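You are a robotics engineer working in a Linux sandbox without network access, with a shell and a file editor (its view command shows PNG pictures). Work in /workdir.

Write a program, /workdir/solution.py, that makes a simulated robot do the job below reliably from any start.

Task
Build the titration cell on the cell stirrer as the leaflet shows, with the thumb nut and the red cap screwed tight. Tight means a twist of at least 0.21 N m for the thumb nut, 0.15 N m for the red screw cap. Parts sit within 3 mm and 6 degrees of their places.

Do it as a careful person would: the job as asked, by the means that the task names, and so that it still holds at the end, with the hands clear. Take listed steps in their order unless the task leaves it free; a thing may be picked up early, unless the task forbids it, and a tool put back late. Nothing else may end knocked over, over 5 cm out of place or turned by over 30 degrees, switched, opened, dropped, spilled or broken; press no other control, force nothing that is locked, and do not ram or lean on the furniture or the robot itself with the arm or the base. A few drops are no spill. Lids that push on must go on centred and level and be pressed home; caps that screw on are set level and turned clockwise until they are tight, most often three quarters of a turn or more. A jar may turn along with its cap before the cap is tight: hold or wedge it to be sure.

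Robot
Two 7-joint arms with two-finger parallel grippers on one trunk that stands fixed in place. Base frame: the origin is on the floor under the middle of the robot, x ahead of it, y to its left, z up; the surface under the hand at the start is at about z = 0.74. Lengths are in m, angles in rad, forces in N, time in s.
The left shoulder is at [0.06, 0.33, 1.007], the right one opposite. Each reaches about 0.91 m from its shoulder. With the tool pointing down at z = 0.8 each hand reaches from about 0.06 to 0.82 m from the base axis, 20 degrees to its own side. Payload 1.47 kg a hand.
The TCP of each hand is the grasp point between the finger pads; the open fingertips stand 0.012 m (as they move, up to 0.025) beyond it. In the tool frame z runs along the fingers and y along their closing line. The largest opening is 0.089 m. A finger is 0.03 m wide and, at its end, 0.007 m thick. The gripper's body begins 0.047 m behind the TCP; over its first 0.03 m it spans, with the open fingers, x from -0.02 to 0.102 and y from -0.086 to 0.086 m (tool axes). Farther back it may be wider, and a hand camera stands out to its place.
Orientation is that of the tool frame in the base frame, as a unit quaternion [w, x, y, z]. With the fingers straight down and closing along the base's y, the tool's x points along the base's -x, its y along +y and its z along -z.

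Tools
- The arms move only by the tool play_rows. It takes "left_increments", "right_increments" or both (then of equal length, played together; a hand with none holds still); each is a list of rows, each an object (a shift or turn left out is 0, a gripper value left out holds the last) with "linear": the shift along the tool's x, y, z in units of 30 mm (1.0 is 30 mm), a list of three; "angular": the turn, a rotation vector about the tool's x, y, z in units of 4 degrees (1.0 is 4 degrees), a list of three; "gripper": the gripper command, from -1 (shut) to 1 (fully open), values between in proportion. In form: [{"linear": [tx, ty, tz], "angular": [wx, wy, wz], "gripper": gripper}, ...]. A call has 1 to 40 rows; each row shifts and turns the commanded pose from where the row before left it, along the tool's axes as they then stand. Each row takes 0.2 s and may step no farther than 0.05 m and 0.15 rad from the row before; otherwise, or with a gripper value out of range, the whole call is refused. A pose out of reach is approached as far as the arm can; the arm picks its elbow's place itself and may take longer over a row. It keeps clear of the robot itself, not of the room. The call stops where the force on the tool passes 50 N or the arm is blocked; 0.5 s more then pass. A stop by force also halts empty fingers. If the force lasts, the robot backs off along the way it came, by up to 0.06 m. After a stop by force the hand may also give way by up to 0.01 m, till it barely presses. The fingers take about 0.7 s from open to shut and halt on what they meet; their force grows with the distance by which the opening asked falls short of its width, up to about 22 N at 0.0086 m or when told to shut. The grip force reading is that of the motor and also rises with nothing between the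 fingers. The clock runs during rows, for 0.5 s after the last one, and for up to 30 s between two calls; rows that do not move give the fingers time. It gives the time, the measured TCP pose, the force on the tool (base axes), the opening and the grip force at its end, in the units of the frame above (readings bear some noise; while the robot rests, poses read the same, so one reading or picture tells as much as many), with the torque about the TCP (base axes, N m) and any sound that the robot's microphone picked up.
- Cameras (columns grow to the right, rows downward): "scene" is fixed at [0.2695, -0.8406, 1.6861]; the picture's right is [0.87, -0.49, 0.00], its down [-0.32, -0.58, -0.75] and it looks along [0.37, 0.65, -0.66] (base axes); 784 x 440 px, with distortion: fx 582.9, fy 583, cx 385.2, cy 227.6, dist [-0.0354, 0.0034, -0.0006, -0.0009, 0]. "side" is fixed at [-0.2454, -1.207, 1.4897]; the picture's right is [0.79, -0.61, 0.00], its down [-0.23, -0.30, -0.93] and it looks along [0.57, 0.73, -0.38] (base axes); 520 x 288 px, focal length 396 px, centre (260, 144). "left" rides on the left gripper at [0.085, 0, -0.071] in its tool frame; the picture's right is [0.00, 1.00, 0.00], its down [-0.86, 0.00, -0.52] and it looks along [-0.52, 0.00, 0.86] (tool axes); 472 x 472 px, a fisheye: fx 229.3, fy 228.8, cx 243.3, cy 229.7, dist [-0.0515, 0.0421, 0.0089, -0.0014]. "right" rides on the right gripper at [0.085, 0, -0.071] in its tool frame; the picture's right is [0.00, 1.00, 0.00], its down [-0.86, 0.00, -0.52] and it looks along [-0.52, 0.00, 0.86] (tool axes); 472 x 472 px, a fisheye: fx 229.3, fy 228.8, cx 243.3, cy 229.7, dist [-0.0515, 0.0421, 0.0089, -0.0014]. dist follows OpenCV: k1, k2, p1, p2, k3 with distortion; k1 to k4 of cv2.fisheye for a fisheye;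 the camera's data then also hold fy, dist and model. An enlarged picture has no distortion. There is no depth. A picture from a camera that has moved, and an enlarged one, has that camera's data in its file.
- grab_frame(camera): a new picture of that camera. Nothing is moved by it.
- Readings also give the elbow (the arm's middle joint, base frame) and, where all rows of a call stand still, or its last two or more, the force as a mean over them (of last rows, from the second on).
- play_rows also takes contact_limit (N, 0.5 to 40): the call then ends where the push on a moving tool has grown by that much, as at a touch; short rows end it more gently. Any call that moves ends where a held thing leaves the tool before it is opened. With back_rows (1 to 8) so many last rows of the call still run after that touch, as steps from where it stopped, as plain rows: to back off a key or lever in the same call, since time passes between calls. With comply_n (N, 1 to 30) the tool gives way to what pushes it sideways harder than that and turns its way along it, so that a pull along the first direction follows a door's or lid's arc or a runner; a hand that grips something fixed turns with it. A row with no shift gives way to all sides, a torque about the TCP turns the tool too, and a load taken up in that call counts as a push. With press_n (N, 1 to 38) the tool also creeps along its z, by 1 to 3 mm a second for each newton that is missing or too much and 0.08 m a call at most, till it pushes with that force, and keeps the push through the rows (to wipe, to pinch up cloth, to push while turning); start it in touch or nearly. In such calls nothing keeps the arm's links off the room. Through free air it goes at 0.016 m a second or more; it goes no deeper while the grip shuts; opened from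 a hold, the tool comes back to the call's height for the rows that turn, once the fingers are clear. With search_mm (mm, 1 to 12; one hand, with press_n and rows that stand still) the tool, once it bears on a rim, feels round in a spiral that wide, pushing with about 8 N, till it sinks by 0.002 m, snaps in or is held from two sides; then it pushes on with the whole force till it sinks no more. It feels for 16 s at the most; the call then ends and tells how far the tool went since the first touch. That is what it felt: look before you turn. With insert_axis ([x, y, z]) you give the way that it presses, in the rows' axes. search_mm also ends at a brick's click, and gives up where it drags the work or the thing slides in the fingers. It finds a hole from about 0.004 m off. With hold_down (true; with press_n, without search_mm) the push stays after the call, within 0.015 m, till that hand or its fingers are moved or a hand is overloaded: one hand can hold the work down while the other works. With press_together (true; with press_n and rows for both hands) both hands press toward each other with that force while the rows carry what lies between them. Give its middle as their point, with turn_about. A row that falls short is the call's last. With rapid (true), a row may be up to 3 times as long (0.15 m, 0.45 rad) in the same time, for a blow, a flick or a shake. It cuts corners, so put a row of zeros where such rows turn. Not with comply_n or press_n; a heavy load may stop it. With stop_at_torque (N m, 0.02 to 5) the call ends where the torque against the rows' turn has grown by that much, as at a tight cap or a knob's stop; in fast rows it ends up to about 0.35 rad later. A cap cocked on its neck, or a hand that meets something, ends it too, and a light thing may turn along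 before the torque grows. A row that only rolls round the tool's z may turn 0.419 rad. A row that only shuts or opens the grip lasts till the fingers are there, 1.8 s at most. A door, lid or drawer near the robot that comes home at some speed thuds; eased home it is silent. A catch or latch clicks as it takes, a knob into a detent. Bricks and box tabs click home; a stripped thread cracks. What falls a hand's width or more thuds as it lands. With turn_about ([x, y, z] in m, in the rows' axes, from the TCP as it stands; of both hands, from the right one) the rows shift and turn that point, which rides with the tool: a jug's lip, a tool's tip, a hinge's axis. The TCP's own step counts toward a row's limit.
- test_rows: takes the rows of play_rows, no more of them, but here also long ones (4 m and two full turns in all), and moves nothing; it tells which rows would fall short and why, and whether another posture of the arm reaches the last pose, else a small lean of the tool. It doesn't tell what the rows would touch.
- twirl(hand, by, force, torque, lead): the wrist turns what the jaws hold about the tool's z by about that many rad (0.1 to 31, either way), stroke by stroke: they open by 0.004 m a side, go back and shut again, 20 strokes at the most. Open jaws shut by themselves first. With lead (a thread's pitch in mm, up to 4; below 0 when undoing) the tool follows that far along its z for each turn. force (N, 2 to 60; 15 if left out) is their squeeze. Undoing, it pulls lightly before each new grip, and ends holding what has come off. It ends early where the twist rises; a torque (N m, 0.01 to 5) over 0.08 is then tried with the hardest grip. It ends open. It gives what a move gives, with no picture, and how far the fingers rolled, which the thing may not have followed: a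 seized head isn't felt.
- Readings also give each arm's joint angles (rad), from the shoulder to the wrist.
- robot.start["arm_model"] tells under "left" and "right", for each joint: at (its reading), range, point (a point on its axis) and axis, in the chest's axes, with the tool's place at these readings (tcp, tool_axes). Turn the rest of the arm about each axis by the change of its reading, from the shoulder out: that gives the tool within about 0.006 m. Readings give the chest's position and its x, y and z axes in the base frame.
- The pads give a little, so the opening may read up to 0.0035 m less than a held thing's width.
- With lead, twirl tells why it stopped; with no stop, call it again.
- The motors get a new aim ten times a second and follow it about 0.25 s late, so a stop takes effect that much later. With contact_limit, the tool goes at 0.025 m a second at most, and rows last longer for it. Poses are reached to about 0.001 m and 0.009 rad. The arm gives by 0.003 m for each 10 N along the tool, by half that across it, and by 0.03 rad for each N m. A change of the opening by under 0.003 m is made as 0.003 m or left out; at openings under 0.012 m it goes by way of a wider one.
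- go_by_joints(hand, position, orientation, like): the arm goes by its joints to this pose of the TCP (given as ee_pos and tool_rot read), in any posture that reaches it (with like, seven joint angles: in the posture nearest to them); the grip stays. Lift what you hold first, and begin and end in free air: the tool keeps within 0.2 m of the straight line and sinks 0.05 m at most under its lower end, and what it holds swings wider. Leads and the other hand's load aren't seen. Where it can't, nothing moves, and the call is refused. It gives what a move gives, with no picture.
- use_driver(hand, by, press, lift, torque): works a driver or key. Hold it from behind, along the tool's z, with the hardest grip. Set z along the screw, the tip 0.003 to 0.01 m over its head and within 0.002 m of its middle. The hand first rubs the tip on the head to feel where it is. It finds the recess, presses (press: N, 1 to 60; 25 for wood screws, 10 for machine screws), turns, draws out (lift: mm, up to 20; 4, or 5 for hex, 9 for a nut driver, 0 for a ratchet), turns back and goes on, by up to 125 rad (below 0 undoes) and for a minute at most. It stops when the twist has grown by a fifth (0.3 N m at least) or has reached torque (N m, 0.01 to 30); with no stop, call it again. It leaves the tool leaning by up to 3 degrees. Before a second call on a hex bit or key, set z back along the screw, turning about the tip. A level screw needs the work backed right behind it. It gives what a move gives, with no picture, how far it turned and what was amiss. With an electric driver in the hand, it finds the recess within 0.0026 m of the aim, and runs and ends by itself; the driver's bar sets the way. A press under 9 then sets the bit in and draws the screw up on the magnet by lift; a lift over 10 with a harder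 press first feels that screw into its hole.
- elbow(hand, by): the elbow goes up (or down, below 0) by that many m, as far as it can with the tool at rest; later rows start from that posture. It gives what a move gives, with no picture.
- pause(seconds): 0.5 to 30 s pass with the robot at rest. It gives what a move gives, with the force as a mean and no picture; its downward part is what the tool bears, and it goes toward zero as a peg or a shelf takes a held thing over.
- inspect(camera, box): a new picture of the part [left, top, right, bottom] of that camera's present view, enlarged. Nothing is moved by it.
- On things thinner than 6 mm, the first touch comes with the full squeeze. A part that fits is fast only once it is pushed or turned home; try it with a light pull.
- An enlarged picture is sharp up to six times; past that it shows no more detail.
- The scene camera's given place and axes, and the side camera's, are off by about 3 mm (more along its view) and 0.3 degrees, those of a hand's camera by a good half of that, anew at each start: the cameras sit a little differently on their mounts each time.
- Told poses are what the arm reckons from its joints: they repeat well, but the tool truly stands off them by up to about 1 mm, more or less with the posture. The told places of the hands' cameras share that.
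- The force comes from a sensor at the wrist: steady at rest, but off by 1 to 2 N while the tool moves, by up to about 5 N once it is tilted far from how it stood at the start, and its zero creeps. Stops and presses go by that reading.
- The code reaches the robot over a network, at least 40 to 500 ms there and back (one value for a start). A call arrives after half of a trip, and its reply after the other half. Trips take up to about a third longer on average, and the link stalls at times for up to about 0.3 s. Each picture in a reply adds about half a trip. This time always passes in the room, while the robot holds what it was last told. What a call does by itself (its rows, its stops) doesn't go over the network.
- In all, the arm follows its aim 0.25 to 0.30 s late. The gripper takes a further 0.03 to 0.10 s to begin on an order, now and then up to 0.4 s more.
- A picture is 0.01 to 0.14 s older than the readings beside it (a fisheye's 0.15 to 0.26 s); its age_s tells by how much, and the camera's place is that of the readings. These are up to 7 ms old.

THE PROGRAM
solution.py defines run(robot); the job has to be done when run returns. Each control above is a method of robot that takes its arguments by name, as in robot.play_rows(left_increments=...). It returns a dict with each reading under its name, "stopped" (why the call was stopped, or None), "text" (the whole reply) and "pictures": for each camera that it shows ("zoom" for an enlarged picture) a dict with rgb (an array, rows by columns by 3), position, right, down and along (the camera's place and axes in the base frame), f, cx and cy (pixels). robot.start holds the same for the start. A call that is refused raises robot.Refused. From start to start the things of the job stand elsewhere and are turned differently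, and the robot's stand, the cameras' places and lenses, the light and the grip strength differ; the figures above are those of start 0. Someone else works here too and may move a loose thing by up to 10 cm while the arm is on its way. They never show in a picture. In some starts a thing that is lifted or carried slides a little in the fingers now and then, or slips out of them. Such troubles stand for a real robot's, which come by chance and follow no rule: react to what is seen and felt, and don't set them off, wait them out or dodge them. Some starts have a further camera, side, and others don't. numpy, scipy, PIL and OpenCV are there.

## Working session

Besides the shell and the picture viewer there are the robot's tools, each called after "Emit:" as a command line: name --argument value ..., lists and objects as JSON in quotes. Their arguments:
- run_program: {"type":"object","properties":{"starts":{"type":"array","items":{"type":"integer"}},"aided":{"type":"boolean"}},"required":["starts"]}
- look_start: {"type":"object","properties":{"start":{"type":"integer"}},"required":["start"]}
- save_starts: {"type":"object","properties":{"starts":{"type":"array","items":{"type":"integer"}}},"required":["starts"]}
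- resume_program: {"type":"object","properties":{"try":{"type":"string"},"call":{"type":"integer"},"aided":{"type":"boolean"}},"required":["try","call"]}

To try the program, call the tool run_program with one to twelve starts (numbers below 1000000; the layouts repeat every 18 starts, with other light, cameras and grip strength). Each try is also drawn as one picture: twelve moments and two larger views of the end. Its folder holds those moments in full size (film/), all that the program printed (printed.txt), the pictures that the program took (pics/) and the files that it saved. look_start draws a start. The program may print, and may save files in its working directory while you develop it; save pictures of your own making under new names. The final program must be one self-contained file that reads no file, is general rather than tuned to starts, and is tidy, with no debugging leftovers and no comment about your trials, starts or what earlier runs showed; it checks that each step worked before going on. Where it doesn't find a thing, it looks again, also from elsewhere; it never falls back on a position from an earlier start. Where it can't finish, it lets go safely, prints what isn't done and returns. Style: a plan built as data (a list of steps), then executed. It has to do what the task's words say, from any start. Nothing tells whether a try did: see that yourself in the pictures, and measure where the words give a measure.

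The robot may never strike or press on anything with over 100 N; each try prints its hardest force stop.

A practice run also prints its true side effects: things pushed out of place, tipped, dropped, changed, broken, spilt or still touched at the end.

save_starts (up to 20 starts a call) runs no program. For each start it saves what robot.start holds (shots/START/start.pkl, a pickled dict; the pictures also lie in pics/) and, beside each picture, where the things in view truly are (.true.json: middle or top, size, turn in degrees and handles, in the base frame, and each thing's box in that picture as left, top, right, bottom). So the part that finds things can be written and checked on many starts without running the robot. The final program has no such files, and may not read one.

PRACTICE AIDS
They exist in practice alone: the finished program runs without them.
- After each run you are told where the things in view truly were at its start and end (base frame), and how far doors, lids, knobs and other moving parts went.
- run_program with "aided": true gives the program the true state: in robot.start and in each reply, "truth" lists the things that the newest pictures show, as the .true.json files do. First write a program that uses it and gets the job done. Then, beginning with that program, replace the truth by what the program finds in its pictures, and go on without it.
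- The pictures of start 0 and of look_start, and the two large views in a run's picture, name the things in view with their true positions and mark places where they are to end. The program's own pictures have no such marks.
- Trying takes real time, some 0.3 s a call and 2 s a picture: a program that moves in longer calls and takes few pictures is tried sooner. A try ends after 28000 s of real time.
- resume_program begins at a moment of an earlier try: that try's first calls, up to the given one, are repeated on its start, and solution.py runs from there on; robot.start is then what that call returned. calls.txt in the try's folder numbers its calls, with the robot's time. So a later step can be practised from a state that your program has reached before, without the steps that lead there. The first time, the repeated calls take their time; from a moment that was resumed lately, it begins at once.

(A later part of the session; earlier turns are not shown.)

```bash
cd /workdir && cat src/d_hand.py src/e_room.py
```

```text
# ---------------------------------------------------------------- hands and arms

CAMERA = np.array([85.0, 0.0, -71.0]) * MM
MOUNT = pose_of(CAMERA, (0, np.radians(-31.12), 0)) @ spin(np.pi / 2)      # its axes: right, down and along
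FULL_OPENING = 0.089
ELBOW_LIMIT = 0.356     # farther to the left, the elbow may meet the wall


def fingertip(opening):
    """How far the fingertips stand beyond the TCP."""
    return np.sqrt(0.055 ** 2 - (opening / 2 - 0.0095) ** 2) - 0.030


def finger_boxes(opening):
    """Plates, spines, knuckles and linkages of both fingers, as pairs of corners in the tool frame."""
    boxes = [[(-16, 0, -40), (16, 7, 0)], [(-8.3, 7, -40), (8.3, 13.5, -8)], [(-14, 2, -58), (14, 17, -39)]]
    boxes += [[(-14, 10 + 7 * k, -80), (14, 17 + 7 * k, -44 - 6.5 * k)] for k in (1, 2, 3, 4)]
    boxes = MM * np.array(boxes) + (0, opening / 2, fingertip(opening))
    return np.sort(np.concatenate([boxes, boxes * (1, -1, 1)]), axis=1)


PALM, *BACK_OF_HAND = MM * np.array([[(-22, -51, -150), (38, 51, -47)], [(-58, -19, -125), (-33, 19, -82)],
                                     [(75, -16, -104), (115, 16, -66)], [(-50, -50, -290), (50, 50, -150)]])


def hand_points(opening, spacing):
    """Points on those faces of the hand and the wrist that may look down, sparser toward the back."""
    faces = []
    for low, high in (*finger_boxes(opening), PALM, *BACK_OF_HAND):
        step = spacing * max(1.0, (PALM[1, 2] - high[2]) / 0.03 + 1) * np.array([1, 1, 1.6])
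        faces += [lattice((*low[:2], high[2]), high, step), lattice(low, (low[0], *high[1:]), step),
                  lattice((high[0], *low[1:]), high, 2 * step)]
    return np.concatenate(faces)


def camera_equations(tools, point):
    """Least squares for a camera's error, given looks at one point from several tool poses.

    Gives the normal matrix, and how the error would shift the point's apparent place from the mean, in each look.
    """
    rays, axes = (point - carry(tools, CAMERA[None])), np.swapaxes(tools[:, :3, :3], 1, 2)
    moves = np.concatenate([axes, np.cross(axes, rays)], 1)
    shifts = np.swapaxes(moves[..., 2:] * rays[..., :2] / rays[..., 2:] - moves[..., :2], 1, 2)
    shifts = (shifts - shifts.mean(0)).reshape(-1, 6)
    return shifts.T @ shifts + np.diag((0.2 * MM / np.repeat([2 * MM, 0.003], 3)) ** 2), shifts


class Kinematics:
    """Joint angles and poses of one arm. Postures are solved with the elbow upright, in the arm's own plane."""

    def __init__(self, model, chest):
        self.told = np.array(model["at"])
        self.points = np.array(model["point"]) + chest
        self.axes = np.array(model["axis"]) / norm(model["axis"], axis=1, keepdims=True)
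        self.tool = pose_of(np.add(model["tcp"], chest), Rotation.from_matrix(model["tool_axes"]).inv().as_rotvec())

    def forward(self, angles):
        """For rows of angles: the tool's poses, and a point on each joint's axis with that axis."""
        pose, points, axes = np.tile(np.eye(4), (len(angles), 1, 1)), [], []
        for point, axis, change in zip(self.points, self.axes, (angles - self.told).T):
            points.append(carry(pose, point[None])[:, 0])
            axes.append(pose[:, :3, :3] @ axis)
            pose = pose @ pose_of(point, np.outer(change, axis)) @ pose_of(-point)
        return pose @ self.tool, np.stack(points, 1), np.stack(axes, 1)

    def solve(self, poses):
        """Angles for poses, and how much each posture strains the arm (infinite if it is out of reach)."""
        shape, poses = poses.shape[:-2], poses.reshape(-1, 4, 4)
        wrist = poses[:, :3, 3] - 0.247 * poses[:, :3, 2] - self.points[0]
        angles = np.tile([0.0, 0.2, 0.0, 1.6, 0.0, 1.2, 0.0], (len(poses), 1))
        angles[:, 0] = np.arctan2(wrist[:, 1], wrist[:, 0]) * self.axes[0, 2]
        tool, _, axes = self.forward(angles)
        wanted = inverse(tool) @ poses
        angles[:, 6] = np.arctan2(wanted[:, 1, 0], wanted[:, 0, 0]) * (axes[:, 6] * tool[:, :3, 2]).sum(1)
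        for _ in range(14):
            tool, points, axes = self.forward(angles)
            error = np.c_[poses[:, :3, 3] - tool[:, :3, 3], 0.25 * rotvec_of(poses @ inverse(tool))]
            moves = np.concatenate([np.cross(axes, tool[:, None, :3, 3] - points), 0.25 * axes], 2)
            moves[:, 2] = 0
            damped = np.swapaxes(moves, 1, 2) @ moves + 1e-4 * np.eye(6)
            step = (moves @ np.linalg.solve(damped, error[..., None]))[..., 0]
            angles += step * 0.4 / np.abs(step).max(1, keepdims=True).clip(0.4)
        elbow, bend, roll = angles[:, 3], angles[:, 5], np.abs(angles[:, 6])
        # how near the arm is to each of its limits: 1 at the limit, 0 where it is at ease
        near = np.max([(0.8 - elbow) / 0.25, (elbow - 2.6) / 0.3, (0.4 - bend) / 0.25, (roll - 2.2) / 0.5,
                       (points[:, 3, 1] - ELBOW_LIMIT) / 0.012 + 1], 0).clip(0)
        strain = 3 * (1.1 - elbow).clip(0) + 0.1 * roll + 8 * near ** 2
        strain[(near > 1) | (norm(error, axis=1) > MM)] = np.inf
        return angles.reshape(shape + (7,)), strain.reshape(shape)


@dataclass
class Load:
    """A part in a hand. A place is what it stands on (None for the table) and its pose on that."""
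    name: str
    in_hand: np.ndarray     # its pose in the tool frame
    origin: tuple           # the place that it was taken from
    target: tuple = None    # the place that it is bound for

    @property
    def kind(self):
        return KINDS[self.name]


class Arm:
    """The moves, the touch and the sight of one arm."""

    def __init__(self, robot, side, readings):
        self.robot, self.side, self.readings = robot, side, readings
        self.kinematics = Kinematics(robot.start["arm_model"][side], robot.start["chest position"])
        self.outward = 1 if side == "left" else -1
        self.home = pose_of((0.22, 0.33 * self.outward, 1.15)) @ attitude(0.0, 0.26)
        self.hub = pose_of((0.45, 0.28 * self.outward, 1.12)) @ attitude(0.0, 0.26)
        self.mount = MOUNT                          # the camera's pose in the tool frame
        self.white = None                           # the table's colour, as this camera shows it
        self.load = None                            # the part that it holds
        self.aim = self.pose                        # the commanded pose

    def read(self, what):
        return np.array(self.readings[f"{self.side}_{what}"])

    @property
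    def pose(self):
        return pose_of(self.read("ee_pos"), Rotation.from_quat(np.roll(self.read("tool_rot"), -1)).as_rotvec())

    @property
    def holds(self):
        return self.load is not None and self.read("width") / MM > self.load.kind.grip.width - 5

    def call(self, control, may_stop=False, **arguments):
        try:
            reply = getattr(self.robot, control)(**arguments)
        except self.robot.Refused as refusal:
            raise Trouble(f"the {self.side} arm refused a move: {refusal}") from refusal
        self.readings.update(reply)
        if reply["stopped"]:
            self.aim = self.pose
        if self.load and not self.holds:
            raise Trouble(f"the {self.load.name} slipped out of the fingers")
        if reply["stopped"] and not may_stop:
            raise Trouble(f"the {self.side} arm was stopped: {reply['stopped']}")
        return reply

    def play(self, rows, **options):
        """Plays rows; tells whether one of the options ended them early."""
        may_stop = bool(options.keys() - {"turn_about"})
        for first in range(0, len(rows), 40):
            arguments = {f"{self.side}_increments": rows[first:first + 40], **options}
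            if self.call("play_rows", may_stop, **arguments)["stopped"]:
                return True
        return False

    def follow(self, poses, **options):
        """Moves the tool through poses, one row for each."""
        steps, self.aim = inverse(np.r_[[self.aim], poses[:-1]]) @ poses, poses[-1]
        rows = [{"linear": (step[:3, 3] / 0.03).tolist(), "angular": (rotvec_of(step) / np.radians(4)).tolist()}
                for step in steps]
        return self.play(rows, **options)

    def glide(self, goal, stride=0.015, **options):
        """Moves the tool along a straight line."""
        shift, turn = (goal - self.aim)[:3, 3], rotvec_of(goal @ inverse(self.aim))
        count = int(max(norm(shift) / stride, norm(turn) / 0.12)) + 1
        return self.follow(nudged(self.aim, np.outer(np.arange(1, count + 1) / count, np.r_[shift, turn])), **options)

    def sink_to(self, height, force=5.0):
        """Lowers the TCP gently to a height or to a touch; gives how far short of the height it is."""
        far = lift(height - self.aim[2, 3]) @ self.aim
        if self.aim[2, 3] - height < 0.03 or not self.glide(lift(0.018) @ far, 0.005, contact_limit=force):
            self.glide(far, 0.003, contact_limit=force)
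        return self.pose[2, 3] - height

    def feel(self):
        """Feels round for the hole under the held part and lets the part sink into it."""
        self.play([{}] * 8, press_n=8, search_mm=4, insert_axis=(-self.aim[2, :3]).tolist())
        self.aim = self.pose

    def press_along(self, shift, force):
        """Presses down on what the held part touches and moves sideways meanwhile."""
        count = int(norm(shift) / MM) + 1
        rows = [{}] * 5 + [{"linear": (shift @ self.aim[:3, :3] / count / 0.03).tolist()}] * count + [{}] * 2
        self.play(rows, press_n=force, insert_axis=(-self.aim[2, :3]).tolist())
        self.aim = self.pose

    def ease(self, idle):
        """Rises until the tool no longer presses; `idle` is what it bears in free air."""
        for _ in range(5):
            push = self.read("wrist_force")[2] - idle
            if push > 1.2:
                self.glide(lift(0.45 * MM * push) @ self.aim)
        self.aim = self.pose

    def turn(self, pivot, angle, **options):
        """Turns the tool clockwise about the vertical through a point of the tool frame."""
        count = int(abs(angle) / 0.135) + 1
        row = {"angular": (-self.aim[2, :3] * angle / count / np.radians(4)).tolist()}
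        stopped = self.play([row] * count, turn_about=pivot.tolist(), **options)
        self.aim = self.pose
        return stopped

    def twist(self, pivot):
        """The torque that the tool feels about the vertical through a point of the tool frame."""
        return (self.read("wrist_torque") - np.cross(self.pose[:3, :3] @ pivot, self.read("wrist_force")))[2]

    def swing(self, pose, angles):
        quaternion = np.roll(Rotation.from_matrix(pose[:3, :3]).as_quat(), 1)
        self.call("go_by_joints", hand=self.side, position=pose[:3, 3].tolist(), orientation=quaternion.tolist(),
                  like=angles.tolist())
        self.aim = pose

    def open_to(self, opening):
        self.play([{"gripper": float(np.clip(2 * opening / FULL_OPENING - 1, -1, 1))}])

    def rest(self):
        self.call("pause", seconds=0.5)

    def screens(self, with_load=True):
        """Outlines of what the hand and its load hide from the camera."""
        boxes = [*finger_boxes(self.read("width")), PALM]
        hulls = [lattice(box.min(0) - MM, box.max(0) + MM) for box in boxes]
        if self.load and with_load:
            hulls += [carry(self.load.in_hand, solid.hull()) for solid in self.load.kind.body]
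        return [carry(self.pose, hull) for hull in hulls]

    def look(self, points, margin, screens=()):
        """An enlarged picture that takes in the points and a margin round them."""
        lens, camera = self.robot.start["pictures"][self.side], self.pose @ self.mount
        right, down, along = carry(inverse(camera), points).T
        aside = np.hypot(right, down) + 1e-9
        pixels = np.c_[right, down] * (lens["f"] * np.arctan2(aside, along) / aside)[:, None] + (lens["cx"], lens["cy"])
        half = np.clip(np.ptp(pixels, axis=0).max() / 2 + lens["f"] * margin / np.hypot(aside, along).mean(), 40, 140)
        middle = np.clip((pixels.min(0) + pixels.max(0)) / 2, half, len(lens["rgb"]) - half)
        corner, size = (middle - half).astype(int), int(2 * half)
        picture = self.call("inspect", camera=self.side, box=np.r_[corner, corner + size].tolist())["pictures"]["zoom"]
        return View(picture, camera, screens, self.white)


# ---------------------------------------------------------------- the room: where things are, and ways round them

LEANS = np.radians(np.arange(0, 41, 5))
HEADINGS = np.radians(np.arange(0, 360, 10))
OFFSETS = np.array([-9.0, -4.5, 0.0, 4.5, 9.0])     # of a part's axis from the middle of the pads, mm
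TALLEST = TABLE + 0.11                              # no loose part reaches higher
TO_TAKE, TO_LEAVE = 10 * MM, 5 * MM                 # how much wider than a part the fingers open
NEIGHBOUR = Kind((Solid(5, 0, 30, at=(0, -300), half=(400, 290)), Solid(5, 0, 270, at=(250, -350), half=(150, 290))))
RESTING_HAND = Kind((Solid(100, 0, 900),))


def grasps_of(grip):
    """Tool poses in a part's frame, by lean, offset and heading, and how poor a hold each gives."""
    sine = np.sin(LEANS)[:, None]
    crossing = grip.floor + (OFFSETS + 16) * sine       # the height at which the pads' end crosses the part's axis
    overlap = np.minimum(grip.top - crossing, (15 - OFFSETS) / (sine + 1e-6))
    anchors = pose_of(np.r_[grip.at, 0] * MM) @ lift(crossing * MM)
    tools = pose_of(-np.outer(OFFSETS * MM, [1, 0, 0]) - fingertip(grip.width * MM) * UP)
    poses = anchors[:, :, None] @ attitude(HEADINGS[None, None], LEANS[:, None, None]) @ tools[None, :, None]
    cost = 1.7 * LEANS[:, None] + np.abs(OFFSETS + 12 * sine) / 15 + 0.3 * (6 - overlap).clip(0)
    # a part held off its middle would tip between the fingers unless they close along that line
    tipping = 0.04 * np.abs(np.c_[np.cos(HEADINGS), np.sin(HEADINGS)] @ grip.at)
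    return poses, np.where(overlap < 3, np.inf, cost)[..., None] + tipping


def righting_grasps(grip):
    """Tool poses in a toppled part's frame, by lean and offset, with the fingers pointing to its foot; their cost."""
    leans, offsets = np.radians([-35, -25, -15, -5, 55, 60, 65]), np.arange(0, 19, 3)
    corner = 16 * np.abs(np.sin(leans))[:, None]        # how far the pads' lowest corner is under their end's middle
    ends = pose_of(MM * np.stack(np.broadcast_arrays(offsets - corner, 0, grip.floor + corner), -1))
    poses = ends @ attitude(np.pi * (leans > 0), leans)[:, None] @ lift(-fingertip(grip.width * MM))
    return poses[:, :, None], offsets[:, None] / 6


class Room:
    """What is known of the things on the table, and the planning that goes by it."""

    def __init__(self, arms):
        self.arms = arms
        self.where = {}     # poses of the things that are not in a hand
        self.on = {}        # what a thing stands in or on, if not the table

    def frame(self, name):
        """A thing's pose; the base frame for None, which stands for the table."""
        return self.where[name] if name else np.eye(4)

    def pose_at(self, place):
        support, seat = place
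        return self.frame(support) @ seat

    def put(self, name, place):
        self.where[name] = self.pose_at(place)
        if place[0]:
            self.on[name] = place[0]

    def remove(self, name):
        """Forgets where a thing is; gives what it stood on."""
        self.where.pop(name, None)
        return self.on.pop(name, None)

    def move(self, name, pose):
        """Notes a thing's new pose, and those of the things that stand on it."""
        for other in [other for other, base in self.on.items() if base == name]:
            self.move(other, pose @ inverse(self.where[name]) @ self.where[other])
        self.where[name] = pose

    def stack_under(self, name):
        """A thing and what it stands on, down to the one that stands on the table."""
        return [name] + (self.stack_under(self.on[name]) if name in self.on else [])

    def found(self, name, pose):
        """Notes a thing's new pose, and shifts along all that stands with it."""
        lowest = self.stack_under(name)[-1]
        self.move(lowest, pose @ inverse(self.where[name]) @ self.where[lowest])

    def outlines(self):
        return [carry(pose, solid.hull()) for name, pose in self.where.items() for solid in KINDS[name].body]

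    def free_spot(self, near):
        """A pose on the table, well away from all things and not far from a point."""
        spots = lattice((0.38, -0.3, TABLE), (0.68, 0.3, TABLE), 0.02)
        room = np.min([norm((spots - pose[:3, 3])[:, :2], axis=1) - KINDS[name].extent
                       for name, pose in self.where.items() if name != "leaflet"], 0)
        return pose_of(spots[np.argmax(room.clip(max=0.1) - 0.15 * norm(spots - near, axis=1))])

    def screens(self, name):
        """Outlines of what may stand between a camera and the upper edges of a thing."""
        level = carry(self.where[name], KINDS[name].rim)[:, 2].min()
        hulls = [carry(pose, solid.hull()) for other, pose in self.where.items() if other not in (name, "leaflet")
                 for solid in KINDS[other].body if np.isinf(solid.wall)]
        return [np.maximum(hull, (-np.inf, -np.inf, level)) for hull in hulls if hull[:, 2].max() > level + 2 * MM]

    def clearance(self, arm, poses, points, without=None, upward=1.0):
        """For each tool pose, the smallest gap between points of the tool frame and anything else."""
        points = carry(poses.astype(np.float32), points.astype(np.float32))
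        x, y, z = points.reshape(-1, 3).T
        gaps = np.minimum(np.minimum(FRONT_WALL - x, LEFT_WALL - y), np.minimum(upward * (z - TABLE), FAR))
        things = [(KINDS[name], pose) for name, pose in self.where.items() if name != without]
        things += [(RESTING_HAND, pose_of((*other.home[:2, 3], TABLE))) for other in self.arms if other is not arm]
        for kind, pose in things + [(NEIGHBOUR, pose_of((0.6, -0.42, TABLE)))]:
            gaps = np.minimum(gaps, kind.gap(pose, points.reshape(-1, 3), upward))
        return gaps.reshape(points.shape[:-1]).min(-1)

    def moving_points(self, arm):
        points = hand_points(arm.read("width"), 0.009)
        return np.r_[points, carry(arm.load.in_hand, arm.load.kind.points)] if arm.load else points

    def above(self, arm, pose):
        """The lowest pose straight over this one at which the hand and its load are in free air."""
        poses = lift(np.arange(0.01, 0.2, 0.005)) @ pose
        gaps = self.clearance(arm, poses, self.moving_points(arm)).clip(max=0.018)
        return poses[np.argmax(gaps - 0.001 * (arm.kinematics.solve(poses)[1] - 2).clip(0))]

    def over(self, arm, name):
        """The hand's pose brought over a thing, and turned about the vertical no more than the arm needs."""
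        turns = HEADINGS - np.pi
        poses = spin(turns) @ arm.aim
        poses[:, :3, 3] = self.where[name][:3, 3] + KINDS[name].height * UP
        strain = arm.kinematics.solve(lift(0.1) @ poses)[1].clip(max=20)
        return self.above(arm, poses[np.argmin(strain + 3 * np.abs(turns))])

    def route(self, arm, goal):
        """Poses and postures through which the arm gets to a pose by its joints, clear of everything."""
        def raised(pose):
            inward = (arm.kinematics.points[0] - pose[:3, 3]) * (1, 1, 0)
            return [pose_of(height * (UP + slant * inward / norm(inward))) @ pose
                    for height in (0.03, 0.06, 0.1, 0.15, 0.2) for slant in (0.0, 0.5)]

        stops = np.array([arm.pose, *raised(arm.pose), arm.hub, *raised(goal), goal])
        angles, strain = arm.kinematics.solve(stops)
        if np.isinf(strain[-1]):
            raise Trouble(f"the {arm.side} arm does not reach its goal")
        angles[0], points = arm.read("joint angles"), self.moving_points(arm)
        elbow_limit = max(ELBOW_LIMIT, arm.read("elbow")[1] + 3 * MM)
        at_start, at_goal = self.clearance(arm, stops[[0, -1]], points)
        needed = min(0.014, 0.8 * at_start, 0.8 * max(at_goal, 0))

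        @cache
        def is_free(first, second):
            tools, joints, _ = arm.kinematics.forward(np.linspace(angles[first], angles[second], 30))
            tools[:, :3, 3] += np.linspace(*(stops[[first, second], :3, 3] - tools[[0, -1], :3, 3]), 30)
            return joints[:, 3, 1].max() < elbow_limit and self.clearance(arm, tools, points).min() > needed

        usable = np.flatnonzero(np.isfinite(strain))
        choices = [[[]] + [[stop] for stop in usable if low <= stop < high]
                   for low, high in itertools.pairwise((1, 11, 12, 22))]
        routes = [[0, *sum(via, []), 22] for via in itertools.product(*choices)]
        routes.sort(key=lambda route: (norm(np.diff(stops[route, :3, 3], axis=0), axis=1) + 0.03).sum())
        for route in routes:
            if all(is_free(*leg) for leg in itertools.pairwise(route)):
                return list(zip(stops[route[1:]], angles[route[1:]]))
        raise Trouble(f"the {arm.side} arm has no free way to its goal")

    def hidden(self, arm, poses, name):
        """For each tool pose, the share of a thing's edges that the fingers, the load or other things hide."""
        targets = carry(self.where[name], KINDS[name].rim)
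        eyes = carry(poses, CAMERA[None])
        sights = eyes[:, :, None] + (targets - eyes)[:, :, None] * np.linspace(0.1, 0.96, 36)[:, None]
        sights = sights.reshape(len(poses), -1, 3)
        hidden = np.min([KINDS[other].gap(at, sights.reshape(-1, 3)) for other, at in self.where.items()
                         if other != name], 0) < 0
        local = carry(inverse(poses), sights).reshape(-1, 3)
        for low, high in finger_boxes(arm.read("width")):
            hidden |= ((local > low - MM) & (local < high + MM)).all(1)
        if arm.load:
            local = carry(inverse(arm.load.in_hand), local)
            hidden |= (arm.load.kind.gap(np.eye(4), local) < 2 * MM) & (local[:, 2] > 0)
        return hidden.reshape(len(poses), len(targets), -1).any(2).mean(1)

    def vantage(self, arm, pose, name):
        """A pose near this one from which the camera sees a thing past the load and the other things."""
        heading = spin(np.arctan2(pose[1, 0], pose[0, 0]))
        shifts = carry(heading, lattice((-0.12, -0.09, 0.0), (0.0, 0.09, 0.12), 0.0301))
        poses = pose_of(shifts) @ pose
        toward = carry(inverse(poses) @ self.where[name], KINDS[name].rim).mean(1) - CAMERA
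        askew = np.arccos(toward @ MOUNT[:3, 2] / norm(toward, axis=1) * 0.999)
        cost = 4 * self.hidden(arm, poses, name) + 6 * norm(shifts, axis=1) + askew ** 2
        cost += 0.3 * arm.kinematics.solve(poses)[1]
        cost[self.clearance(arm, poses, self.moving_points(arm)) < 0.015] = np.inf
        return poses[cost.argmin()] if np.isfinite(cost.min()) else pose

    def plan_calibration(self, arm):
        """A thing, and tool poses over it from which looks at it tell the most about the camera's error."""
        options = []
        for name in set(self.where) - {"rack", "leaflet", "glass", "black electrode", "drying tube"}:
            point, chosen = carry(self.where[name], KINDS[name].rim).mean(0), []
            level = max(self.where[name][2, 3] + KINDS[name].height, TALLEST) + 0.05
            for back in (0.0, CAMERA[0]):
                poses = pose_of((*point[:2], level)) @ attitude(HEADINGS, 0.0) @ pose_of((-back, 0, 0))
                angles, strain = arm.kinematics.solve(poses)
                usable = np.flatnonzero((strain < 1.5) & (self.hidden(arm, poses, name) < 0.15)
                                        & (self.clearance(arm, poses, self.moving_points(arm)) > 0.015))
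                usable = usable[np.argsort(angles[usable, 6] * (-1 if back else 1))]
                chosen += [poses[index] for index in usable[::max(1, (len(usable) - 1) // 2)]]
            if len(chosen) > 3:
                options.append((-np.linalg.slogdet(camera_equations(np.array(chosen), point)[0])[1], name, chosen))
        return cheapest(options, f"the {arm.side} camera has nothing to be set by")

    def effort(self, arm, name, tools, spare, headroom):
        """The cost of working on a part at tool poses (by lean, offset and heading) and of rising from there."""
        plain = tools[:, tools.shape[1] // 2, None]
        strain = arm.kinematics.solve(np.array([plain, lift(headroom) @ plain]))[1].max(0)
        cost = np.repeat(strain, tools.shape[1], 1)
        points = hand_points(min(FULL_OPENING, KINDS[name].grip.width * MM + spare), 0.0045)
        gaps = self.clearance(arm, tools[np.isfinite(cost)], points, without=name, upward=3.0)
        cost[np.isfinite(cost)] += np.where(gaps > 0.3 * MM, 4 * MM / gaps.clip(0.3 * MM), np.inf)
        return cost

    def headroom(self, name):
        """How far over its grasp the hand waits for a last look at a part."""
        kind, foot = KINDS[name], self.where[name][2, 3]
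        return max(foot + kind.height, TALLEST) - foot - kind.grip.floor * MM

    def plan_transfer(self, name, seat, depth):
        """The arm, and its tool's pose in the part's frame, that move a part best."""
        kind, (grasps, hold) = KINDS[name], grasps_of(KINDS[name].grip)
        if kind.upright:
            hold[..., np.abs(np.sin(HEADINGS)) > 0.1] = np.inf
        options = []
        for arm in self.arms:
            taking = hold + self.effort(arm, name, self.where[name] @ grasps, TO_TAKE, self.headroom(name))
            leaving = self.effort(arm, name, seat @ grasps, TO_LEAVE, depth + 0.03)
            total = taking + (leaving.min(2, keepdims=True) if kind.round else leaving)
            options.append((total.min(), arm, grasps[np.unravel_index(total.argmin(), total.shape)]))
        return cheapest(options, f"no grasp takes the {name} to its place")

    def ways_to_right(self, name, lying, seat, depth):
        """For each arm, the cost of standing a toppled part up at a seat, and the tool's pose in the part's frame."""
        grasps, hold = righting_grasps(KINDS[name].grip)
        standing = seat @ spin(HEADINGS) @ inverse(pose_of(*KINDS[name].upright)) @ grasps
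        for arm in self.arms:
            total = hold + self.effort(arm, name, lying @ grasps, TO_TAKE, self.headroom(name))
            total += self.effort(arm, name, standing, TO_LEAVE, depth + 0.03).min(2, keepdims=True)
            yield total.min(), arm, grasps[np.unravel_index(total.argmin(), total.shape)]

    def plan_righting(self, name, seat, depth):
        return cheapest(self.ways_to_right(name, self.where[name], seat, depth), f"no grasp stands the {name} up")

    def plan_layover(self, name, seat, depth):
        """A free pose on the table from which a toppled part is stood up better than from its own, if there is one."""
        spots = self.free_spot((self.where[name] + seat)[:3, 3] / 2) @ spin(HEADINGS[::3])
        options = [(cost, None) for cost, *_ in self.ways_to_right(name, self.where[name], seat, depth)]
        options += [(cost + 4, spot) for spot in spots for cost, *_ in self.ways_to_right(name, spot, seat, depth)]
        return cheapest(options, f"no grasp stands the {name} up")[0]

    def plan_seating(self, arm, seat, depth, drag=(0.0, 0.0, 0.0)):
        """The best turn for the held part at a seat; if it is to drag, the fingers should close along that way."""
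        load = arm.load
        if not load.kind.round:
            return np.eye(4)
        tools = lift(2.5 * MM) @ seat @ spin(HEADINGS) @ inverse(load.in_hand)
        cost = self.effort(arm, load.name, tools[None, None], TO_LEAVE, depth + 0.03)[0, 0]
        cost += 6 * norm(np.cross(tools[:, :3, 1], drag), axis=1) ** 2
        return cheapest(zip(cost, spin(HEADINGS)), f"the {load.name} cannot be brought to its place")[0]

    def plan_strokes(self, name, tight):
        """The arm, its tool's pose in a screw part's frame at the start of a stroke, and the stroke's angle."""
        grasps, hold = grasps_of(KINDS[name].grip)
        options = []
        for arm in self.arms:
            worst = cost = hold + self.effort(arm, name, tight @ grasps, TO_TAKE, 0.04)
            for count in range(1, 14):
                worst = np.maximum(worst, np.roll(cost, count, 2))
                best = np.unravel_index(worst.argmin(), worst.shape)
                options.append((worst[best] + 12 / count, arm, grasps[best], count * HEADINGS[1]))
        return cheapest(options, f"no grasp turns the {name}")


def cheapest(options, complaint):
    cost, *choice = min(options, key=lambda option: option[0], default=[np.inf])
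    if np.isinf(cost):
        raise Trouble(complaint)
    return choice
```

```bash
cd /workdir && cat src/f_job.py
```

```text
# ---------------------------------------------------------------- skills

SURVEY_SPOTS = {"left": np.array([(0.70, 0.28), (0.46, 0.28), (0.62, 0.06)]),
                "right": np.array([(0.70, -0.20), (0.46, -0.26), (0.46, 0.0)])}
SURVEY_SHIFTS = ((0.0, 0.0), (0.04, -0.05), (-0.04, 0.03))
SEEN, LIKELY, SURE = 0.33, 0.45, 0.6    # likenesses: of a thing in its place, and of one that a search has found
CLOSE_SCALES = MM * np.array([3.0, 1.5, 0.7])
TRIAL_SPOTS = [spin(2.4 * count)[:3, 0] * np.sqrt(count) * 0.8 * MM for count in range(20)]     # a sunflower spiral


def apart(name, first, second):
    """How far two poses of a thing are apart, at those of its edges where that is the most."""
    return norm(carry(first - second, KINDS[name].rim), axis=1).max()


def depth_in(place):
    """How deep a part stands in the place where it is kept."""
    support, seat = place
    return RACK_TOP - seat[2, 3] if support == "rack" else 0.0


class Job:
    """The skills of which the steps are made."""

    def __init__(self, robot):
        readings = dict(robot.start)
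        self.arms = [Arm(robot, side, readings) for side in ("left", "right")]
        self.room = Room(self.arms)
        self.where = self.room.where
        self.lost = {}      # the loads that have slipped out of the fingers and are not yet found, by name

    def go(self, arm, goal):
        if not np.allclose(goal, arm.aim):
            for pose, angles in self.room.route(arm, goal):
                arm.swing(pose, angles)

    def rise(self, arm):
        arm.glide(self.room.above(arm, arm.aim), 0.008)

    def park(self, arm):
        if norm(arm.pose[:3, 3] - arm.home[:3, 3]) > 0.02:
            self.go(arm, arm.home)

    def arm_near(self, name):
        return min(self.arms, key=lambda arm: norm((arm.pose - self.where[name])[:3, 3]))

    def make_way_for(self, arm):
        for other in self.arms:
            if other is not arm:
                self.park(other)

    # -------- finding things

    def overlook(self, arm, spot, screens=()):
        """A wide picture from high over a spot of the table, or from as near to that as the arm gets."""
        shoulder = arm.kinematics.points[0, :2]
        heading = np.arctan2(*(spot - shoulder)[::-1])
        shifts, turns = lattice((-0.15, -0.12), (0.15, 0.12), 0.0301), np.array([0.0, -0.5, 0.5])
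        poses = (pose_of(np.c_[spot + shifts, np.full(len(shifts), 1.16)])[:, None] @ attitude(heading + turns, 0.26)
                 @ pose_of(-CAMERA))
        cost = arm.kinematics.solve(poses)[1] + 12 * norm(shifts, axis=1)[:, None] + 0.4 * np.abs(turns)
        self.go(arm, poses[np.unravel_index(cost.argmin(), cost.shape)])
        arm.rest()
        return arm.look(np.array([[*spot, TABLE]]), 0.22, [*arm.screens(), *screens])

    def survey(self, shift, screens=()):
        """Pictures of the whole bench."""
        views = []
        for arm in self.arms:
            arm.open_to(FULL_OPENING)
            for spot in SURVEY_SPOTS[arm.side] + shift:
                views.append(self.overlook(arm, spot, screens))
                arm.white = views[-1].white
            self.park(arm)
        return views

    def find_kit(self):
        for shift in SURVEY_SHIFTS:
            views = self.survey(shift)
            for name in set(LOOSE) - set(self.where):
                stance = lift(TABLE) @ (LEAFLET_STANCE if name == "leaflet" else np.eye(4))
                pose, score = search(views, KINDS[name], stance, BENCH)
                if score > LIKELY:
                    self.where[name] = pose
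            if set(LOOSE) <= set(self.where):
                break
        else:
            raise Trouble(f"not to be seen: {', '.join(sorted(set(LOOSE) - set(self.where)))}")

        def filled(rack):
            return {name: pose_of(carry(rack, MM * np.array([slot]))[0]) for name, slot in RACKED.items()}

        self.where.update(max(map(filled, self.where["rack"] @ HALF_TURNS), key=lambda parts: sum(
            likeness(views, KINDS[name].edges, pose[None], 4 * MM)[0] for name, pose in parts.items())))
        self.room.on.update(dict.fromkeys(RACKED, "rack"))

    def search_again(self, view, name, reach):
        """The best pose in a picture for a thing that has been moved, with its likeness."""
        old = self.where[name]
        area = np.clip(old[:2, 3] + [[-reach], [reach]], *BENCH)
        pose, score = search([view], KINDS[name], lift(old[2, 3]), area)
        if KINDS[name].round:
            pose[:3, :3] = old[:3, :3]
        elif name == "rack":
            pose = max(pose @ HALF_TURNS, key=lambda turned: turned[:3, 0] @ old[:3, 0])
        return pose, score

    def review(self, arm, spot):
        """Looks down on a spot and notes what has been moved round it; tells whether all was in its place."""
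        view, unmoved = self.overlook(arm, spot), True
        for name, old in list(self.where.items()):
            kind = KINDS[name]
            if name in self.room.on or name == "leaflet" or norm(old[:2, 3] - spot) > 0.2:
                continue
            if likeness([view], kind.edges, old[None], max(4, kind.grain) * MM)[0] < 0.3:
                pose, score = self.search_again(view, name, 0.12)
                if score > SURE:
                    self.room.found(name, pose)
                    unmoved = False
        return unmoved

    def seek(self, arm, name):
        """Looks for a thing that is no longer where it was: round that place, then all over the bench."""
        stack = self.room.stack_under(name)
        name = next((other for other in stack if not KINDS[other].round), stack[-1])
        finds = []
        for spot in (self.where[name][:2, 3], *SURVEY_SPOTS[arm.side]):
            finds.append(self.search_again(self.overlook(arm, spot), name, np.inf))
            if finds[-1][1] > SURE:
                break
        pose, score = max(finds, key=lambda find: find[1])
        if score > LIKELY:
            self.room.found(name, pose)
        elif score < SEEN / 2 or apart(name, pose, self.where[name]) > 8 * MM:
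            raise Trouble(f"the {name} is not to be seen")

    def measure(self, arm, name):
        """Takes a close look at a thing where it should be; gives its pose, or None if it is not there."""
        kind = KINDS[name]
        arm.rest()
        view = arm.look(carry(self.where[name], kind.rim), 0.015, arm.screens() + self.room.screens(name))
        nearby = pose_of(MM * lattice((-9, -9, 0), (9, 9, 0), 3)) @ self.where[name]
        pose = nearby[likeness([view], kind.edges, nearby, 3 * MM).argmax()]
        pose, _ = refine([view], kind.edges, pose, ways_on_table(kind), CLOSE_SCALES)
        seen = likeness([view], kind.edges, pose[None], 2 * MM)[0] > SEEN
        return pose if seen and norm((pose - self.where[name])[:3, 3]) < 12 * MM else None

    def check_hold(self, arm):
        """Looks whether the held part has swivelled in the fingers, and if so notes how it now sits."""
        kind, held = arm.load.kind, arm.pose @ arm.load.in_hand
        lever = held[:3, :3] @ np.r_[kind.grip.at, 0] * MM
        ways = np.array([[*UP, 0, 0, 0], np.r_[np.cross(lever, UP), UP] / kind.extent])
        arm.rest()
        view = arm.look(carry(held, kind.points), 0.012, arm.screens(with_load=False))
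        pose, score = refine([view], kind.edges, held, ways, CLOSE_SCALES)
        if score > SEEN / 2 and norm(rotvec_of(pose @ inverse(held))) > 0.02:
            arm.load.in_hand = inverse(arm.pose) @ pose

    def confirm(self, arm, name, pose):
        """Notes a thing's place as seen from a tool pose; tells whether it was about where it was thought to be."""
        self.go(arm, pose)
        seen = self.measure(arm, name)
        if seen is None:
            self.go(arm, self.room.vantage(arm, lift(0.05) @ pose, name))
            seen = self.measure(arm, name)
        if seen is None:
            self.seek(arm, name)
            return False
        shift = apart(name, seen, self.where[name])
        self.room.found(name, seen)
        return shift < 8 * MM

    def sight(self, arm, name, near):
        """Finds a thing's exact place from a vantage near the pose that `near` gives."""
        for _ in range(3):
            if self.confirm(arm, name, self.room.vantage(arm, near(), name)):
                return
        raise Trouble(f"the {name} does not stay where it is seen")

    def is_seated(self, arm, name, tolerance):
        """Looks, if need be from several heights, whether a part is where it was left."""
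        for height in (0.0, 0.05, 0.05):
            self.go(arm, self.room.vantage(arm, lift(height) @ arm.aim, name))
            pose = self.measure(arm, name)
            if pose is not None and apart(name, pose, self.where[name]) < tolerance:
                return True
        return False

    def look_into(self, arm, name):
        """Looks from above at a part that lies in a vessel; notes its pose and gives its stance."""
        vessel = self.room.on[name]
        self.make_way_for(arm)
        self.sight(arm, vessel, lambda: self.room.vantage(arm, self.room.over(arm, vessel), name))
        self.go(arm, self.room.vantage(arm, arm.aim, name))
        arm.rest()
        view = arm.look(carry(self.where[name], KINDS[name].rim), 0.02, arm.screens() + self.room.screens(name))
        area = self.where[vessel][:2, 3] + [[-0.012], [0.012]]
        score, stance, pose = search_fallen([view], name, self.where[name][2, 3], area)
        if score < LIKELY:
            raise Trouble(f"the {name} is not seen in the {vessel}")
        self.where[name] = refine([view], KINDS[stance].edges, pose, ways_on_table(KINDS[stance]), CLOSE_SCALES)[0]
        return stance

    # -------- handling things

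    def close_on(self, arm, name, grasp):
        """Lowers the open fingers round a part and grips it; gives the part's pose in the tool frame."""
        grip, goal = KINDS[name].grip, self.where[name] @ grasp
        arm.glide(lift(arm.aim[2, 3] - goal[2, 3]) @ goal)
        if arm.sink_to(goal[2, 3], 6.0) > 3 * MM:
            raise Trouble(f"a finger met something beside the {name}")
        arm.open_to(0.0)
        if not -4 < arm.read("width") / MM - grip.width < 1.5:
            raise Trouble(f"the fingers did not close on the {name}")
        in_hand = inverse(arm.pose) @ self.where[name]
        in_hand[1, 3] -= carry(in_hand, MM * np.r_[grip.at, grip.top][None])[0, 1]
        return in_hand

    def grip(self, name, plan, target, depth):
        """Closes a hand on a part, with the grasp that `plan` gives for taking it to a place; gives that arm."""
        reviewed = False
        for _ in range(5):
            arm, grasp = plan(name, self.room.pose_at(target), depth)
            self.make_way_for(arm)
            if not reviewed:
                reviewed = True
                if not self.review(arm, self.where[name][:2, 3]):
                    continue
            arm.open_to(KINDS[name].grip.width * MM + TO_TAKE)
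            hover = self.room.above(arm, lift(self.room.headroom(name)) @ self.where[name] @ grasp)
            if self.confirm(arm, name, hover):
                self.go(arm, hover)
                in_hand = self.close_on(arm, name, grasp)
                support = self.room.remove(name)
                arm.load = Load(name, in_hand, (support, inverse(self.room.frame(support)) @ arm.pose @ in_hand))
                return arm
        raise Trouble(f"the {name} does not stay where it is seen")

    def take(self, name, target, depth):
        """Picks a part up for a place; gives the arm that holds it."""
        if name in self.lost:
            self.retrieve(name)
        arm = self.grip(name, self.room.plan_transfer, target, depth)
        self.rise(arm)
        return arm

    def aim_at(self, arm, place, depth, drag=(0.0, 0.0, 0.0)):
        """Sights a place and the held part; gives the tool's pose that brings the part there."""
        def goal():
            return self.room.pose_at(place) @ turn @ inverse(arm.load.in_hand)

        turn = self.room.plan_seating(arm, self.room.pose_at(place), depth, drag)
        if place[0]:
            self.sight(arm, place[0], lambda: self.room.above(arm, lift(depth) @ goal()))
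        if not arm.load.kind.round:
            self.check_hold(arm)
        return goal()

    def find_entry(self, arm, goal, depth):
        """Tries spots round the goal by light touches until the held part enters; gives the goal there."""
        for spot in TRIAL_SPOTS:
            entry = pose_of(spot) @ lift(depth) @ goal
            arm.glide(lift(arm.aim[2, 3] - entry[2, 3]) @ entry)
            if not arm.glide(lift(-10 * MM) @ entry, 0.0013, contact_limit=2.5):
                return lift(-depth) @ entry
            arm.glide(lift(max(4 * MM, entry[2, 3] + 2 * MM - arm.aim[2, 3])) @ arm.aim)
        raise Trouble(f"the {arm.load.name} does not enter its place")

    def lower(self, arm, goal, depth):
        """Lowers the held part until it bears, into a hole if `depth` is given; tells whether it is home.

        A part that goes deep finds its entry by touches, as rubbing would tilt it in the fingers. One that has slid
        in the fingers is home while the tool is a little short of its goal, or past it.
        """
        def sink():
            return arm.sink_to(goal[2, 3] - 8 * MM) - 8 * MM

        self.go(arm, self.room.above(arm, lift(depth) @ goal))
        idle, deep = arm.read("wrist_force")[2], depth > 0.02
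        if deep:
            goal = self.find_entry(arm, goal, depth)
        short = sink()
        if depth and not deep and short > 1.5 * MM:
            arm.feel()
            short = sink()
        arm.ease(idle)
        return -5 * MM < short < np.clip((depth or np.inf) - 3 * MM, 1.5 * MM, 6 * MM)

    def let_go(self, arm, place):
        """Leaves the held part at a place: opens the fingers a little and draws them straight up."""
        load, arm.load = arm.load, None
        self.room.put(load.name, place)
        arm.open_to(load.kind.grip.width * MM + TO_LEAVE)
        self.rise(arm)

    def put_down(self, arm, place):
        """Leaves the held part on the table or in the rack."""
        for _ in range(2):
            self.rise(arm)
            if self.lower(arm, self.aim_at(arm, place, depth_in(place)), depth_in(place)) or not place[0]:
                return self.let_go(arm, place)
        raise Trouble(f"the {arm.load.name} does not go back into the {place[0]}")

    # -------- getting over troubles

    def give_up_for_lost(self, load):
        self.room.remove(load.name)
        self.lost[load.name] = load

    def put_back(self, arm):
        """Leaves the held part where it was taken from or, failing that, on a free spot of the table."""
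        load = arm.load
        try:
            self.put_down(arm, load.origin)
        except Trouble:
            if not arm.holds:
                raise
            self.put_down(arm, (None, self.room.free_spot(arm.pose[:3, 3])))
            self.give_up_for_lost(load)

    def trace(self, arm):
        """Looks whether a part that has slipped out of the fingers has fallen straight to its origin or its target."""
        load, last = arm.load, arm.pose @ arm.load.in_hand
        distance, place = min(((norm((self.room.pose_at(place) - last)[:2, 3]), place)
                               for place in (load.origin, load.target) if place), key=lambda pair: pair[0])
        self.let_go(arm, place)
        if distance > 0.03 or not self.is_seated(arm, load.name, np.inf):
            self.give_up_for_lost(load)

    def retrieve(self, name):
        """Searches the bench for a lost part, and sees to it that it stands."""
        finds = []
        for stance in stances(name):
            self.room.remove(stance)
        self.make_way_for(self.arms[0])
        for shift in SURVEY_SHIFTS:
            finds.append(search_fallen(self.survey(shift, self.room.outlines()), name, TABLE, BENCH))
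            if finds[-1][0] > SURE:
                break
        score, stance, pose = max(finds, key=lambda find: find[0])
        if score < LIKELY:
            raise Trouble(f"the {name} is not to be found")
        self.where[stance] = pose
        if stance == name:
            del self.lost[name]
        else:
            self.stand_up(name, stance)

    def stand_up(self, name, stance):
        """Stands a lost part up where it was taken from. If it lies awkwardly, it is first laid on a free spot."""
        origin = self.lost[name].origin
        layover = self.room.plan_layover(stance, self.room.pose_at(origin), depth_in(origin))
        if layover is not None:
            self.put_down(self.grip(stance, self.room.plan_transfer, (None, layover), 0.0), (None, layover))
        arm = self.grip(stance, self.room.plan_righting, origin, depth_in(origin))
        arm.load = replace(self.lost.pop(name), in_hand=arm.load.in_hand @ pose_of(*KINDS[stance].upright))
        self.put_back(arm)
        if name in self.lost:
            raise Trouble(f"the {name} cannot be put back")

    def recover(self):
        """Leaves both hands empty and in free air."""
        for arm in self.arms:
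            arm.aim = arm.pose
            if arm.holds:
                self.put_back(arm)
            elif arm.load:
                self.trace(arm)
            elif arm.pose[2, 3] < 1.05:
                arm.open_to(arm.read("width") + TO_LEAVE * (arm.read("finger_force") > 3))
                self.rise(arm)
```

```bash
cd /workdir && cat src/g_steps.py
```

```text
# ---------------------------------------------------------------- the steps

class Survey:
    """Finds the things of the kit."""

    def __str__(self):
        return "find the kit"

    def __call__(self, job):
        job.find_kit()


@dataclass(frozen=True)
class Calibrate:
    """Finds how a camera sits on its hand, from looks at one thing while the hand turns and shifts over it."""
    side: str

    def __str__(self):
        return f"set the {self.side} camera"

    def __call__(self, job):
        arm = next(arm for arm in job.arms if arm.side == self.side)
        job.make_way_for(arm)
        name, poses = job.room.plan_calibration(arm)
        tools, points = [], []
        for pose in poses:
            job.go(arm, pose)
            seen = job.measure(arm, name)
            if seen is None:
                job.seek(arm, name)
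                raise Trouble(f"the {name} does not stay where it is seen")
            tools.append(arm.pose)
            points.append(carry(seen, KINDS[name].rim).mean(0))
            job.room.found(name, pose_of(np.mean(points, 0) - points[-1]) @ seen)
        normal, shifts = camera_equations(np.array(tools), np.mean(points, 0))
        scatter = (points - np.mean(points, 0))[:, :2].ravel()
        error = np.linalg.solve(normal, shifts.T @ scatter)
        if np.abs(shifts @ error - scatter).max() > 0.8 * MM:
            raise Trouble(f"the looks at the {name} do not agree")
        arm.mount = nudged(arm.mount, error[None])[0]


@dataclass(frozen=True)
class Fit:
    """Takes a part and sets it into or onto its base."""
    part: str
    base: str
    seat: tuple             # where its foot comes to rest, in the base's frame
    depth: float            # how far it goes in

    def __str__(self):
        return f"fit the {self.part}"

    @property
    def place(self):
        return self.base, pose_of(MM * np.array(self.seat))

    def fetch(self, job, fall=0.0):
        """Takes the part and sights its base; gives the arm, and its tool's goal."""
        release = self.base, lift(fall) @ self.place[1]
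        arm = job.take(self.part, release, self.depth * MM)
        arm.load.target = self.place
        return arm, job.aim_at(arm, release, self.depth * MM)

    def __call__(self, job):
        arm, goal = self.fetch(job)
        if not job.lower(arm, goal, self.depth * MM):
            raise Trouble(f"the {self.part} does not go in")
        job.let_go(arm, self.place)
        if not job.is_seated(arm, self.part, 4 * MM):
            raise Trouble(f"the {self.part} is not seen in its place")


@dataclass(frozen=True)
class Drop(Fit):
    """Takes a part as deep into its base as the fingers go, and lets go of it there."""
    fall: float

    def __call__(self, job):
        if job.room.on.get(self.part) != self.base:
            arm, goal = self.fetch(job, self.fall * MM)
            job.go(arm, job.room.above(arm, lift(self.depth * MM) @ goal))
            arm.sink_to(goal[2, 3], 4.0)
            job.let_go(arm, self.place)
        job.look_into(job.arm_near(self.base), self.part)


@dataclass(frozen=True)
class Centre:
    """Brings a part to lie flat in the middle of its vessel, with the tip of a rod pressed on it."""
    part: str
    rod: str
    tolerance: float

    def __str__(self):
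        return f"centre the {self.part}"

    @staticmethod
    def steady(way, closing):
        """The way, turned if need be toward the fingers' closing line: a drag across it would tilt the rod."""
        closing = closing * np.copysign(1, closing @ way)
        return carry(spin(np.clip(np.arcsin(np.cross(closing, way)[2]), -0.5, 0.5)), closing[None])[0]

    def __call__(self, job):
        vessel, arm = job.room.on[self.part], job.arm_near(self.part)
        slack, way = 2.5 * MM, np.zeros(3)      # how far the rod goes before the part follows, and its last way
        for tolerance in MM * np.linspace(self.tolerance, 1.6 * self.tolerance, 12):
            stance = job.look_into(arm, self.part)
            top = job.where[self.part] @ lift(KINDS[stance].height)
            offset, axis, flat = (top - job.where[vessel])[:3, 3] * (1, 1, 0), top[:3, 0], stance == self.part
            if flat and norm(offset) < tolerance:
                return job.recover()
            # a part on its edge is tipped over, toward the middle
            shift = -offset if flat else axis * (offset @ axis - np.copysign(14 * MM, offset @ axis)) - offset
            place = vessel, inverse(job.where[vessel]) @ top
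            depth = KINDS[vessel].height - place[1][2, 3]
            if not arm.load:
                arm = job.take(self.rod, place, depth)
            goal = job.aim_at(arm, place, depth, shift / norm(shift))
            if flat:
                slack = np.clip(slack - 0.7 * offset @ way, MM, 6 * MM)
                way = self.steady(shift / norm(shift), goal[:3, 1])
                shift = way * (shift @ way + slack)
            if job.lower(arm, goal, 0.0):
                arm.press_along(shift, 5.0)
            elif flat:
                raise Trouble(f"the {self.rod} does not meet the {self.part}")
            job.rise(arm)
        raise Trouble(f"the {self.part} does not come to lie in the middle")


@dataclass(frozen=True)
class Screw:
    """Turns a part that rests on its thread clockwise, stroke by stroke, until it is tight."""
    part: str
    pitch: float
    seat: float             # about the height of its foot in its base's frame, when it is tight
    torque: float           # what counts as tight

    def __str__(self):
        return f"screw the {self.part} tight"

    def tighten(self, arm, pivot, idle, stroke):
        """Turns on in small steps while the part resists; tells whether it got tight, with some to spare."""
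        for count in range(int(min(stroke, 0.8) / 0.05)):
            arm.turn(pivot, 0.05)
            twist = arm.twist(pivot) - idle
            if twist > self.torque + 0.08:
                return True
            if count > 4 and twist < 0.06:
                break
        return False

    def __call__(self, job):
        name, where, opening = self.part, job.where, KINDS[self.part].grip.width * MM + TO_TAKE
        lowest = where[job.room.on[name]][2, 3] + self.seat * MM
        travel = where[name][2, 3] - lowest
        arm, grasp, stroke = job.room.plan_strokes(name, lift(-travel) @ where[name])
        job.make_way_for(arm)
        arm.open_to(opening)
        job.sight(arm, name, lambda: job.room.above(arm, lift(0.03) @ where[name] @ grasp))
        job.go(arm, job.room.above(arm, lift(0.015) @ where[name] @ grasp))
        job.close_on(arm, name, grasp)
        pivot, turned = inverse(grasp)[:3, 3] + 8 * MM * grasp[2, :3], 0.0

        def regrip(angle):
            """Takes a new hold at the start of the stroke; gives the twist that the empty hand reads there."""
            start = where[name] @ grasp
            arm.open_to(opening)
            arm.turn(pivot, -angle)
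            arm.swing(start, arm.kinematics.solve(start)[0])
            idle = arm.twist(pivot)
            arm.open_to(0.0)
            if arm.read("width") / MM < KINDS[name].grip.width - 4:
                raise Trouble(f"the fingers did not close on the {name}")
            return idle

        while turned < 2 * np.pi * (travel / MM / self.pitch + 2):
            before = arm.pose
            snug = arm.turn(pivot, stroke, comply_n=1.5, stop_at_torque=0.12)
            motion = arm.pose @ inverse(before)
            angle = -rotvec_of(motion)[2]
            turned += angle
            if angle > 0.45:
                axis = np.linalg.solve(np.eye(2) - spin(-angle)[:2, :2], (arm.pose - spin(-angle) @ before)[:2, 3])
                job.room.found(name, pose_of((*(axis - where[name][:2, 3]) * angle / 4, 0)) @ where[name])
            where[name] = lift(-min(angle * self.pitch * MM / (2 * np.pi), where[name][2, 3] - lowest)) @ where[name]
            idle = regrip(angle)
            if snug or angle < stroke - 0.2:
                before = arm.pose
                if self.tighten(arm, pivot, idle, stroke):
                    if where[name][2, 3] - lowest > 4 * MM:
                        raise Trouble(f"the {name} binds before it is down")
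                    arm.open_to(opening - TO_TAKE + TO_LEAVE)
                    return job.rise(arm)
                regrip(-rotvec_of(arm.pose @ inverse(before))[2])
        raise Trouble(f"the {name} does not get tight")


class Withdraw:
    """Leaves the hands empty and clear of the work."""

    def __str__(self):
        return "take the hands away"

    def __call__(self, job):
        job.recover()
        for arm in job.arms:
            job.park(arm)


PLAN = [
    Survey(),
    Calibrate("left"),
    Calibrate("right"),
    Fit("glass", "stirrer", (0, 0, 42), 16),
    Drop("disc", "glass", (0, 0, 4), 48, fall=49),
    Centre("disc", "gas tube", 1.5),
    Fit("lid", "stirrer", (0, 0, 135), 38),
    Fit("thumb nut", "lid", (*POST, 43), 3),
    Screw("thumb nut", 1.25, 35.3, 0.21),
    Fit("septum", "lid", (*NECK, 34), 7),
    Fit("red cap", "lid", (*NECK, 38), 11),
    Screw("red cap", 3.0, 31.0, 0.15),
    Fit("right sleeve", "lid", (*RIGHT_PORT, 7), 12),
    Fit("left sleeve", "lid", (*LEFT_PORT, 7), 12),
    Fit("wide sleeve", "lid", (*WIDE_PORT, 7), 12),
    Fit("black electrode", "left sleeve", (0, 0, -43), 64),
    Fit("gas tube", "right sleeve", (0, 0, -43), 64),
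    Fit("generator", "wide sleeve", (0, 0, -43), 64),
    Fit("drying tube", "generator", (0, 0, 78), 12),
    Withdraw(),
]
TRIES = 4
DISPENSABLE = (Calibrate, Centre)       # the steps after one of these can be done without it


def attempt(job, step):
    """Does a step, starting it afresh after each trouble; tells whether it got done."""
    troubles = []
    for _ in range(TRIES):
        try:
            if troubles:
                job.recover()
            step(job)
            return True
        except Trouble as trouble:
            troubles.append(trouble)
    print(f"Could not {step}: {troubles[-1]}.")
    return False


def run(robot):
    job = Job(robot)
    for index, step in enumerate(PLAN):
        if not attempt(job, step):
            attempt(job, Withdraw())
            if not isinstance(step, DISPENSABLE):
                print(f"Not done: {'; '.join(map(str, PLAN[index:]))}.")
                return
```

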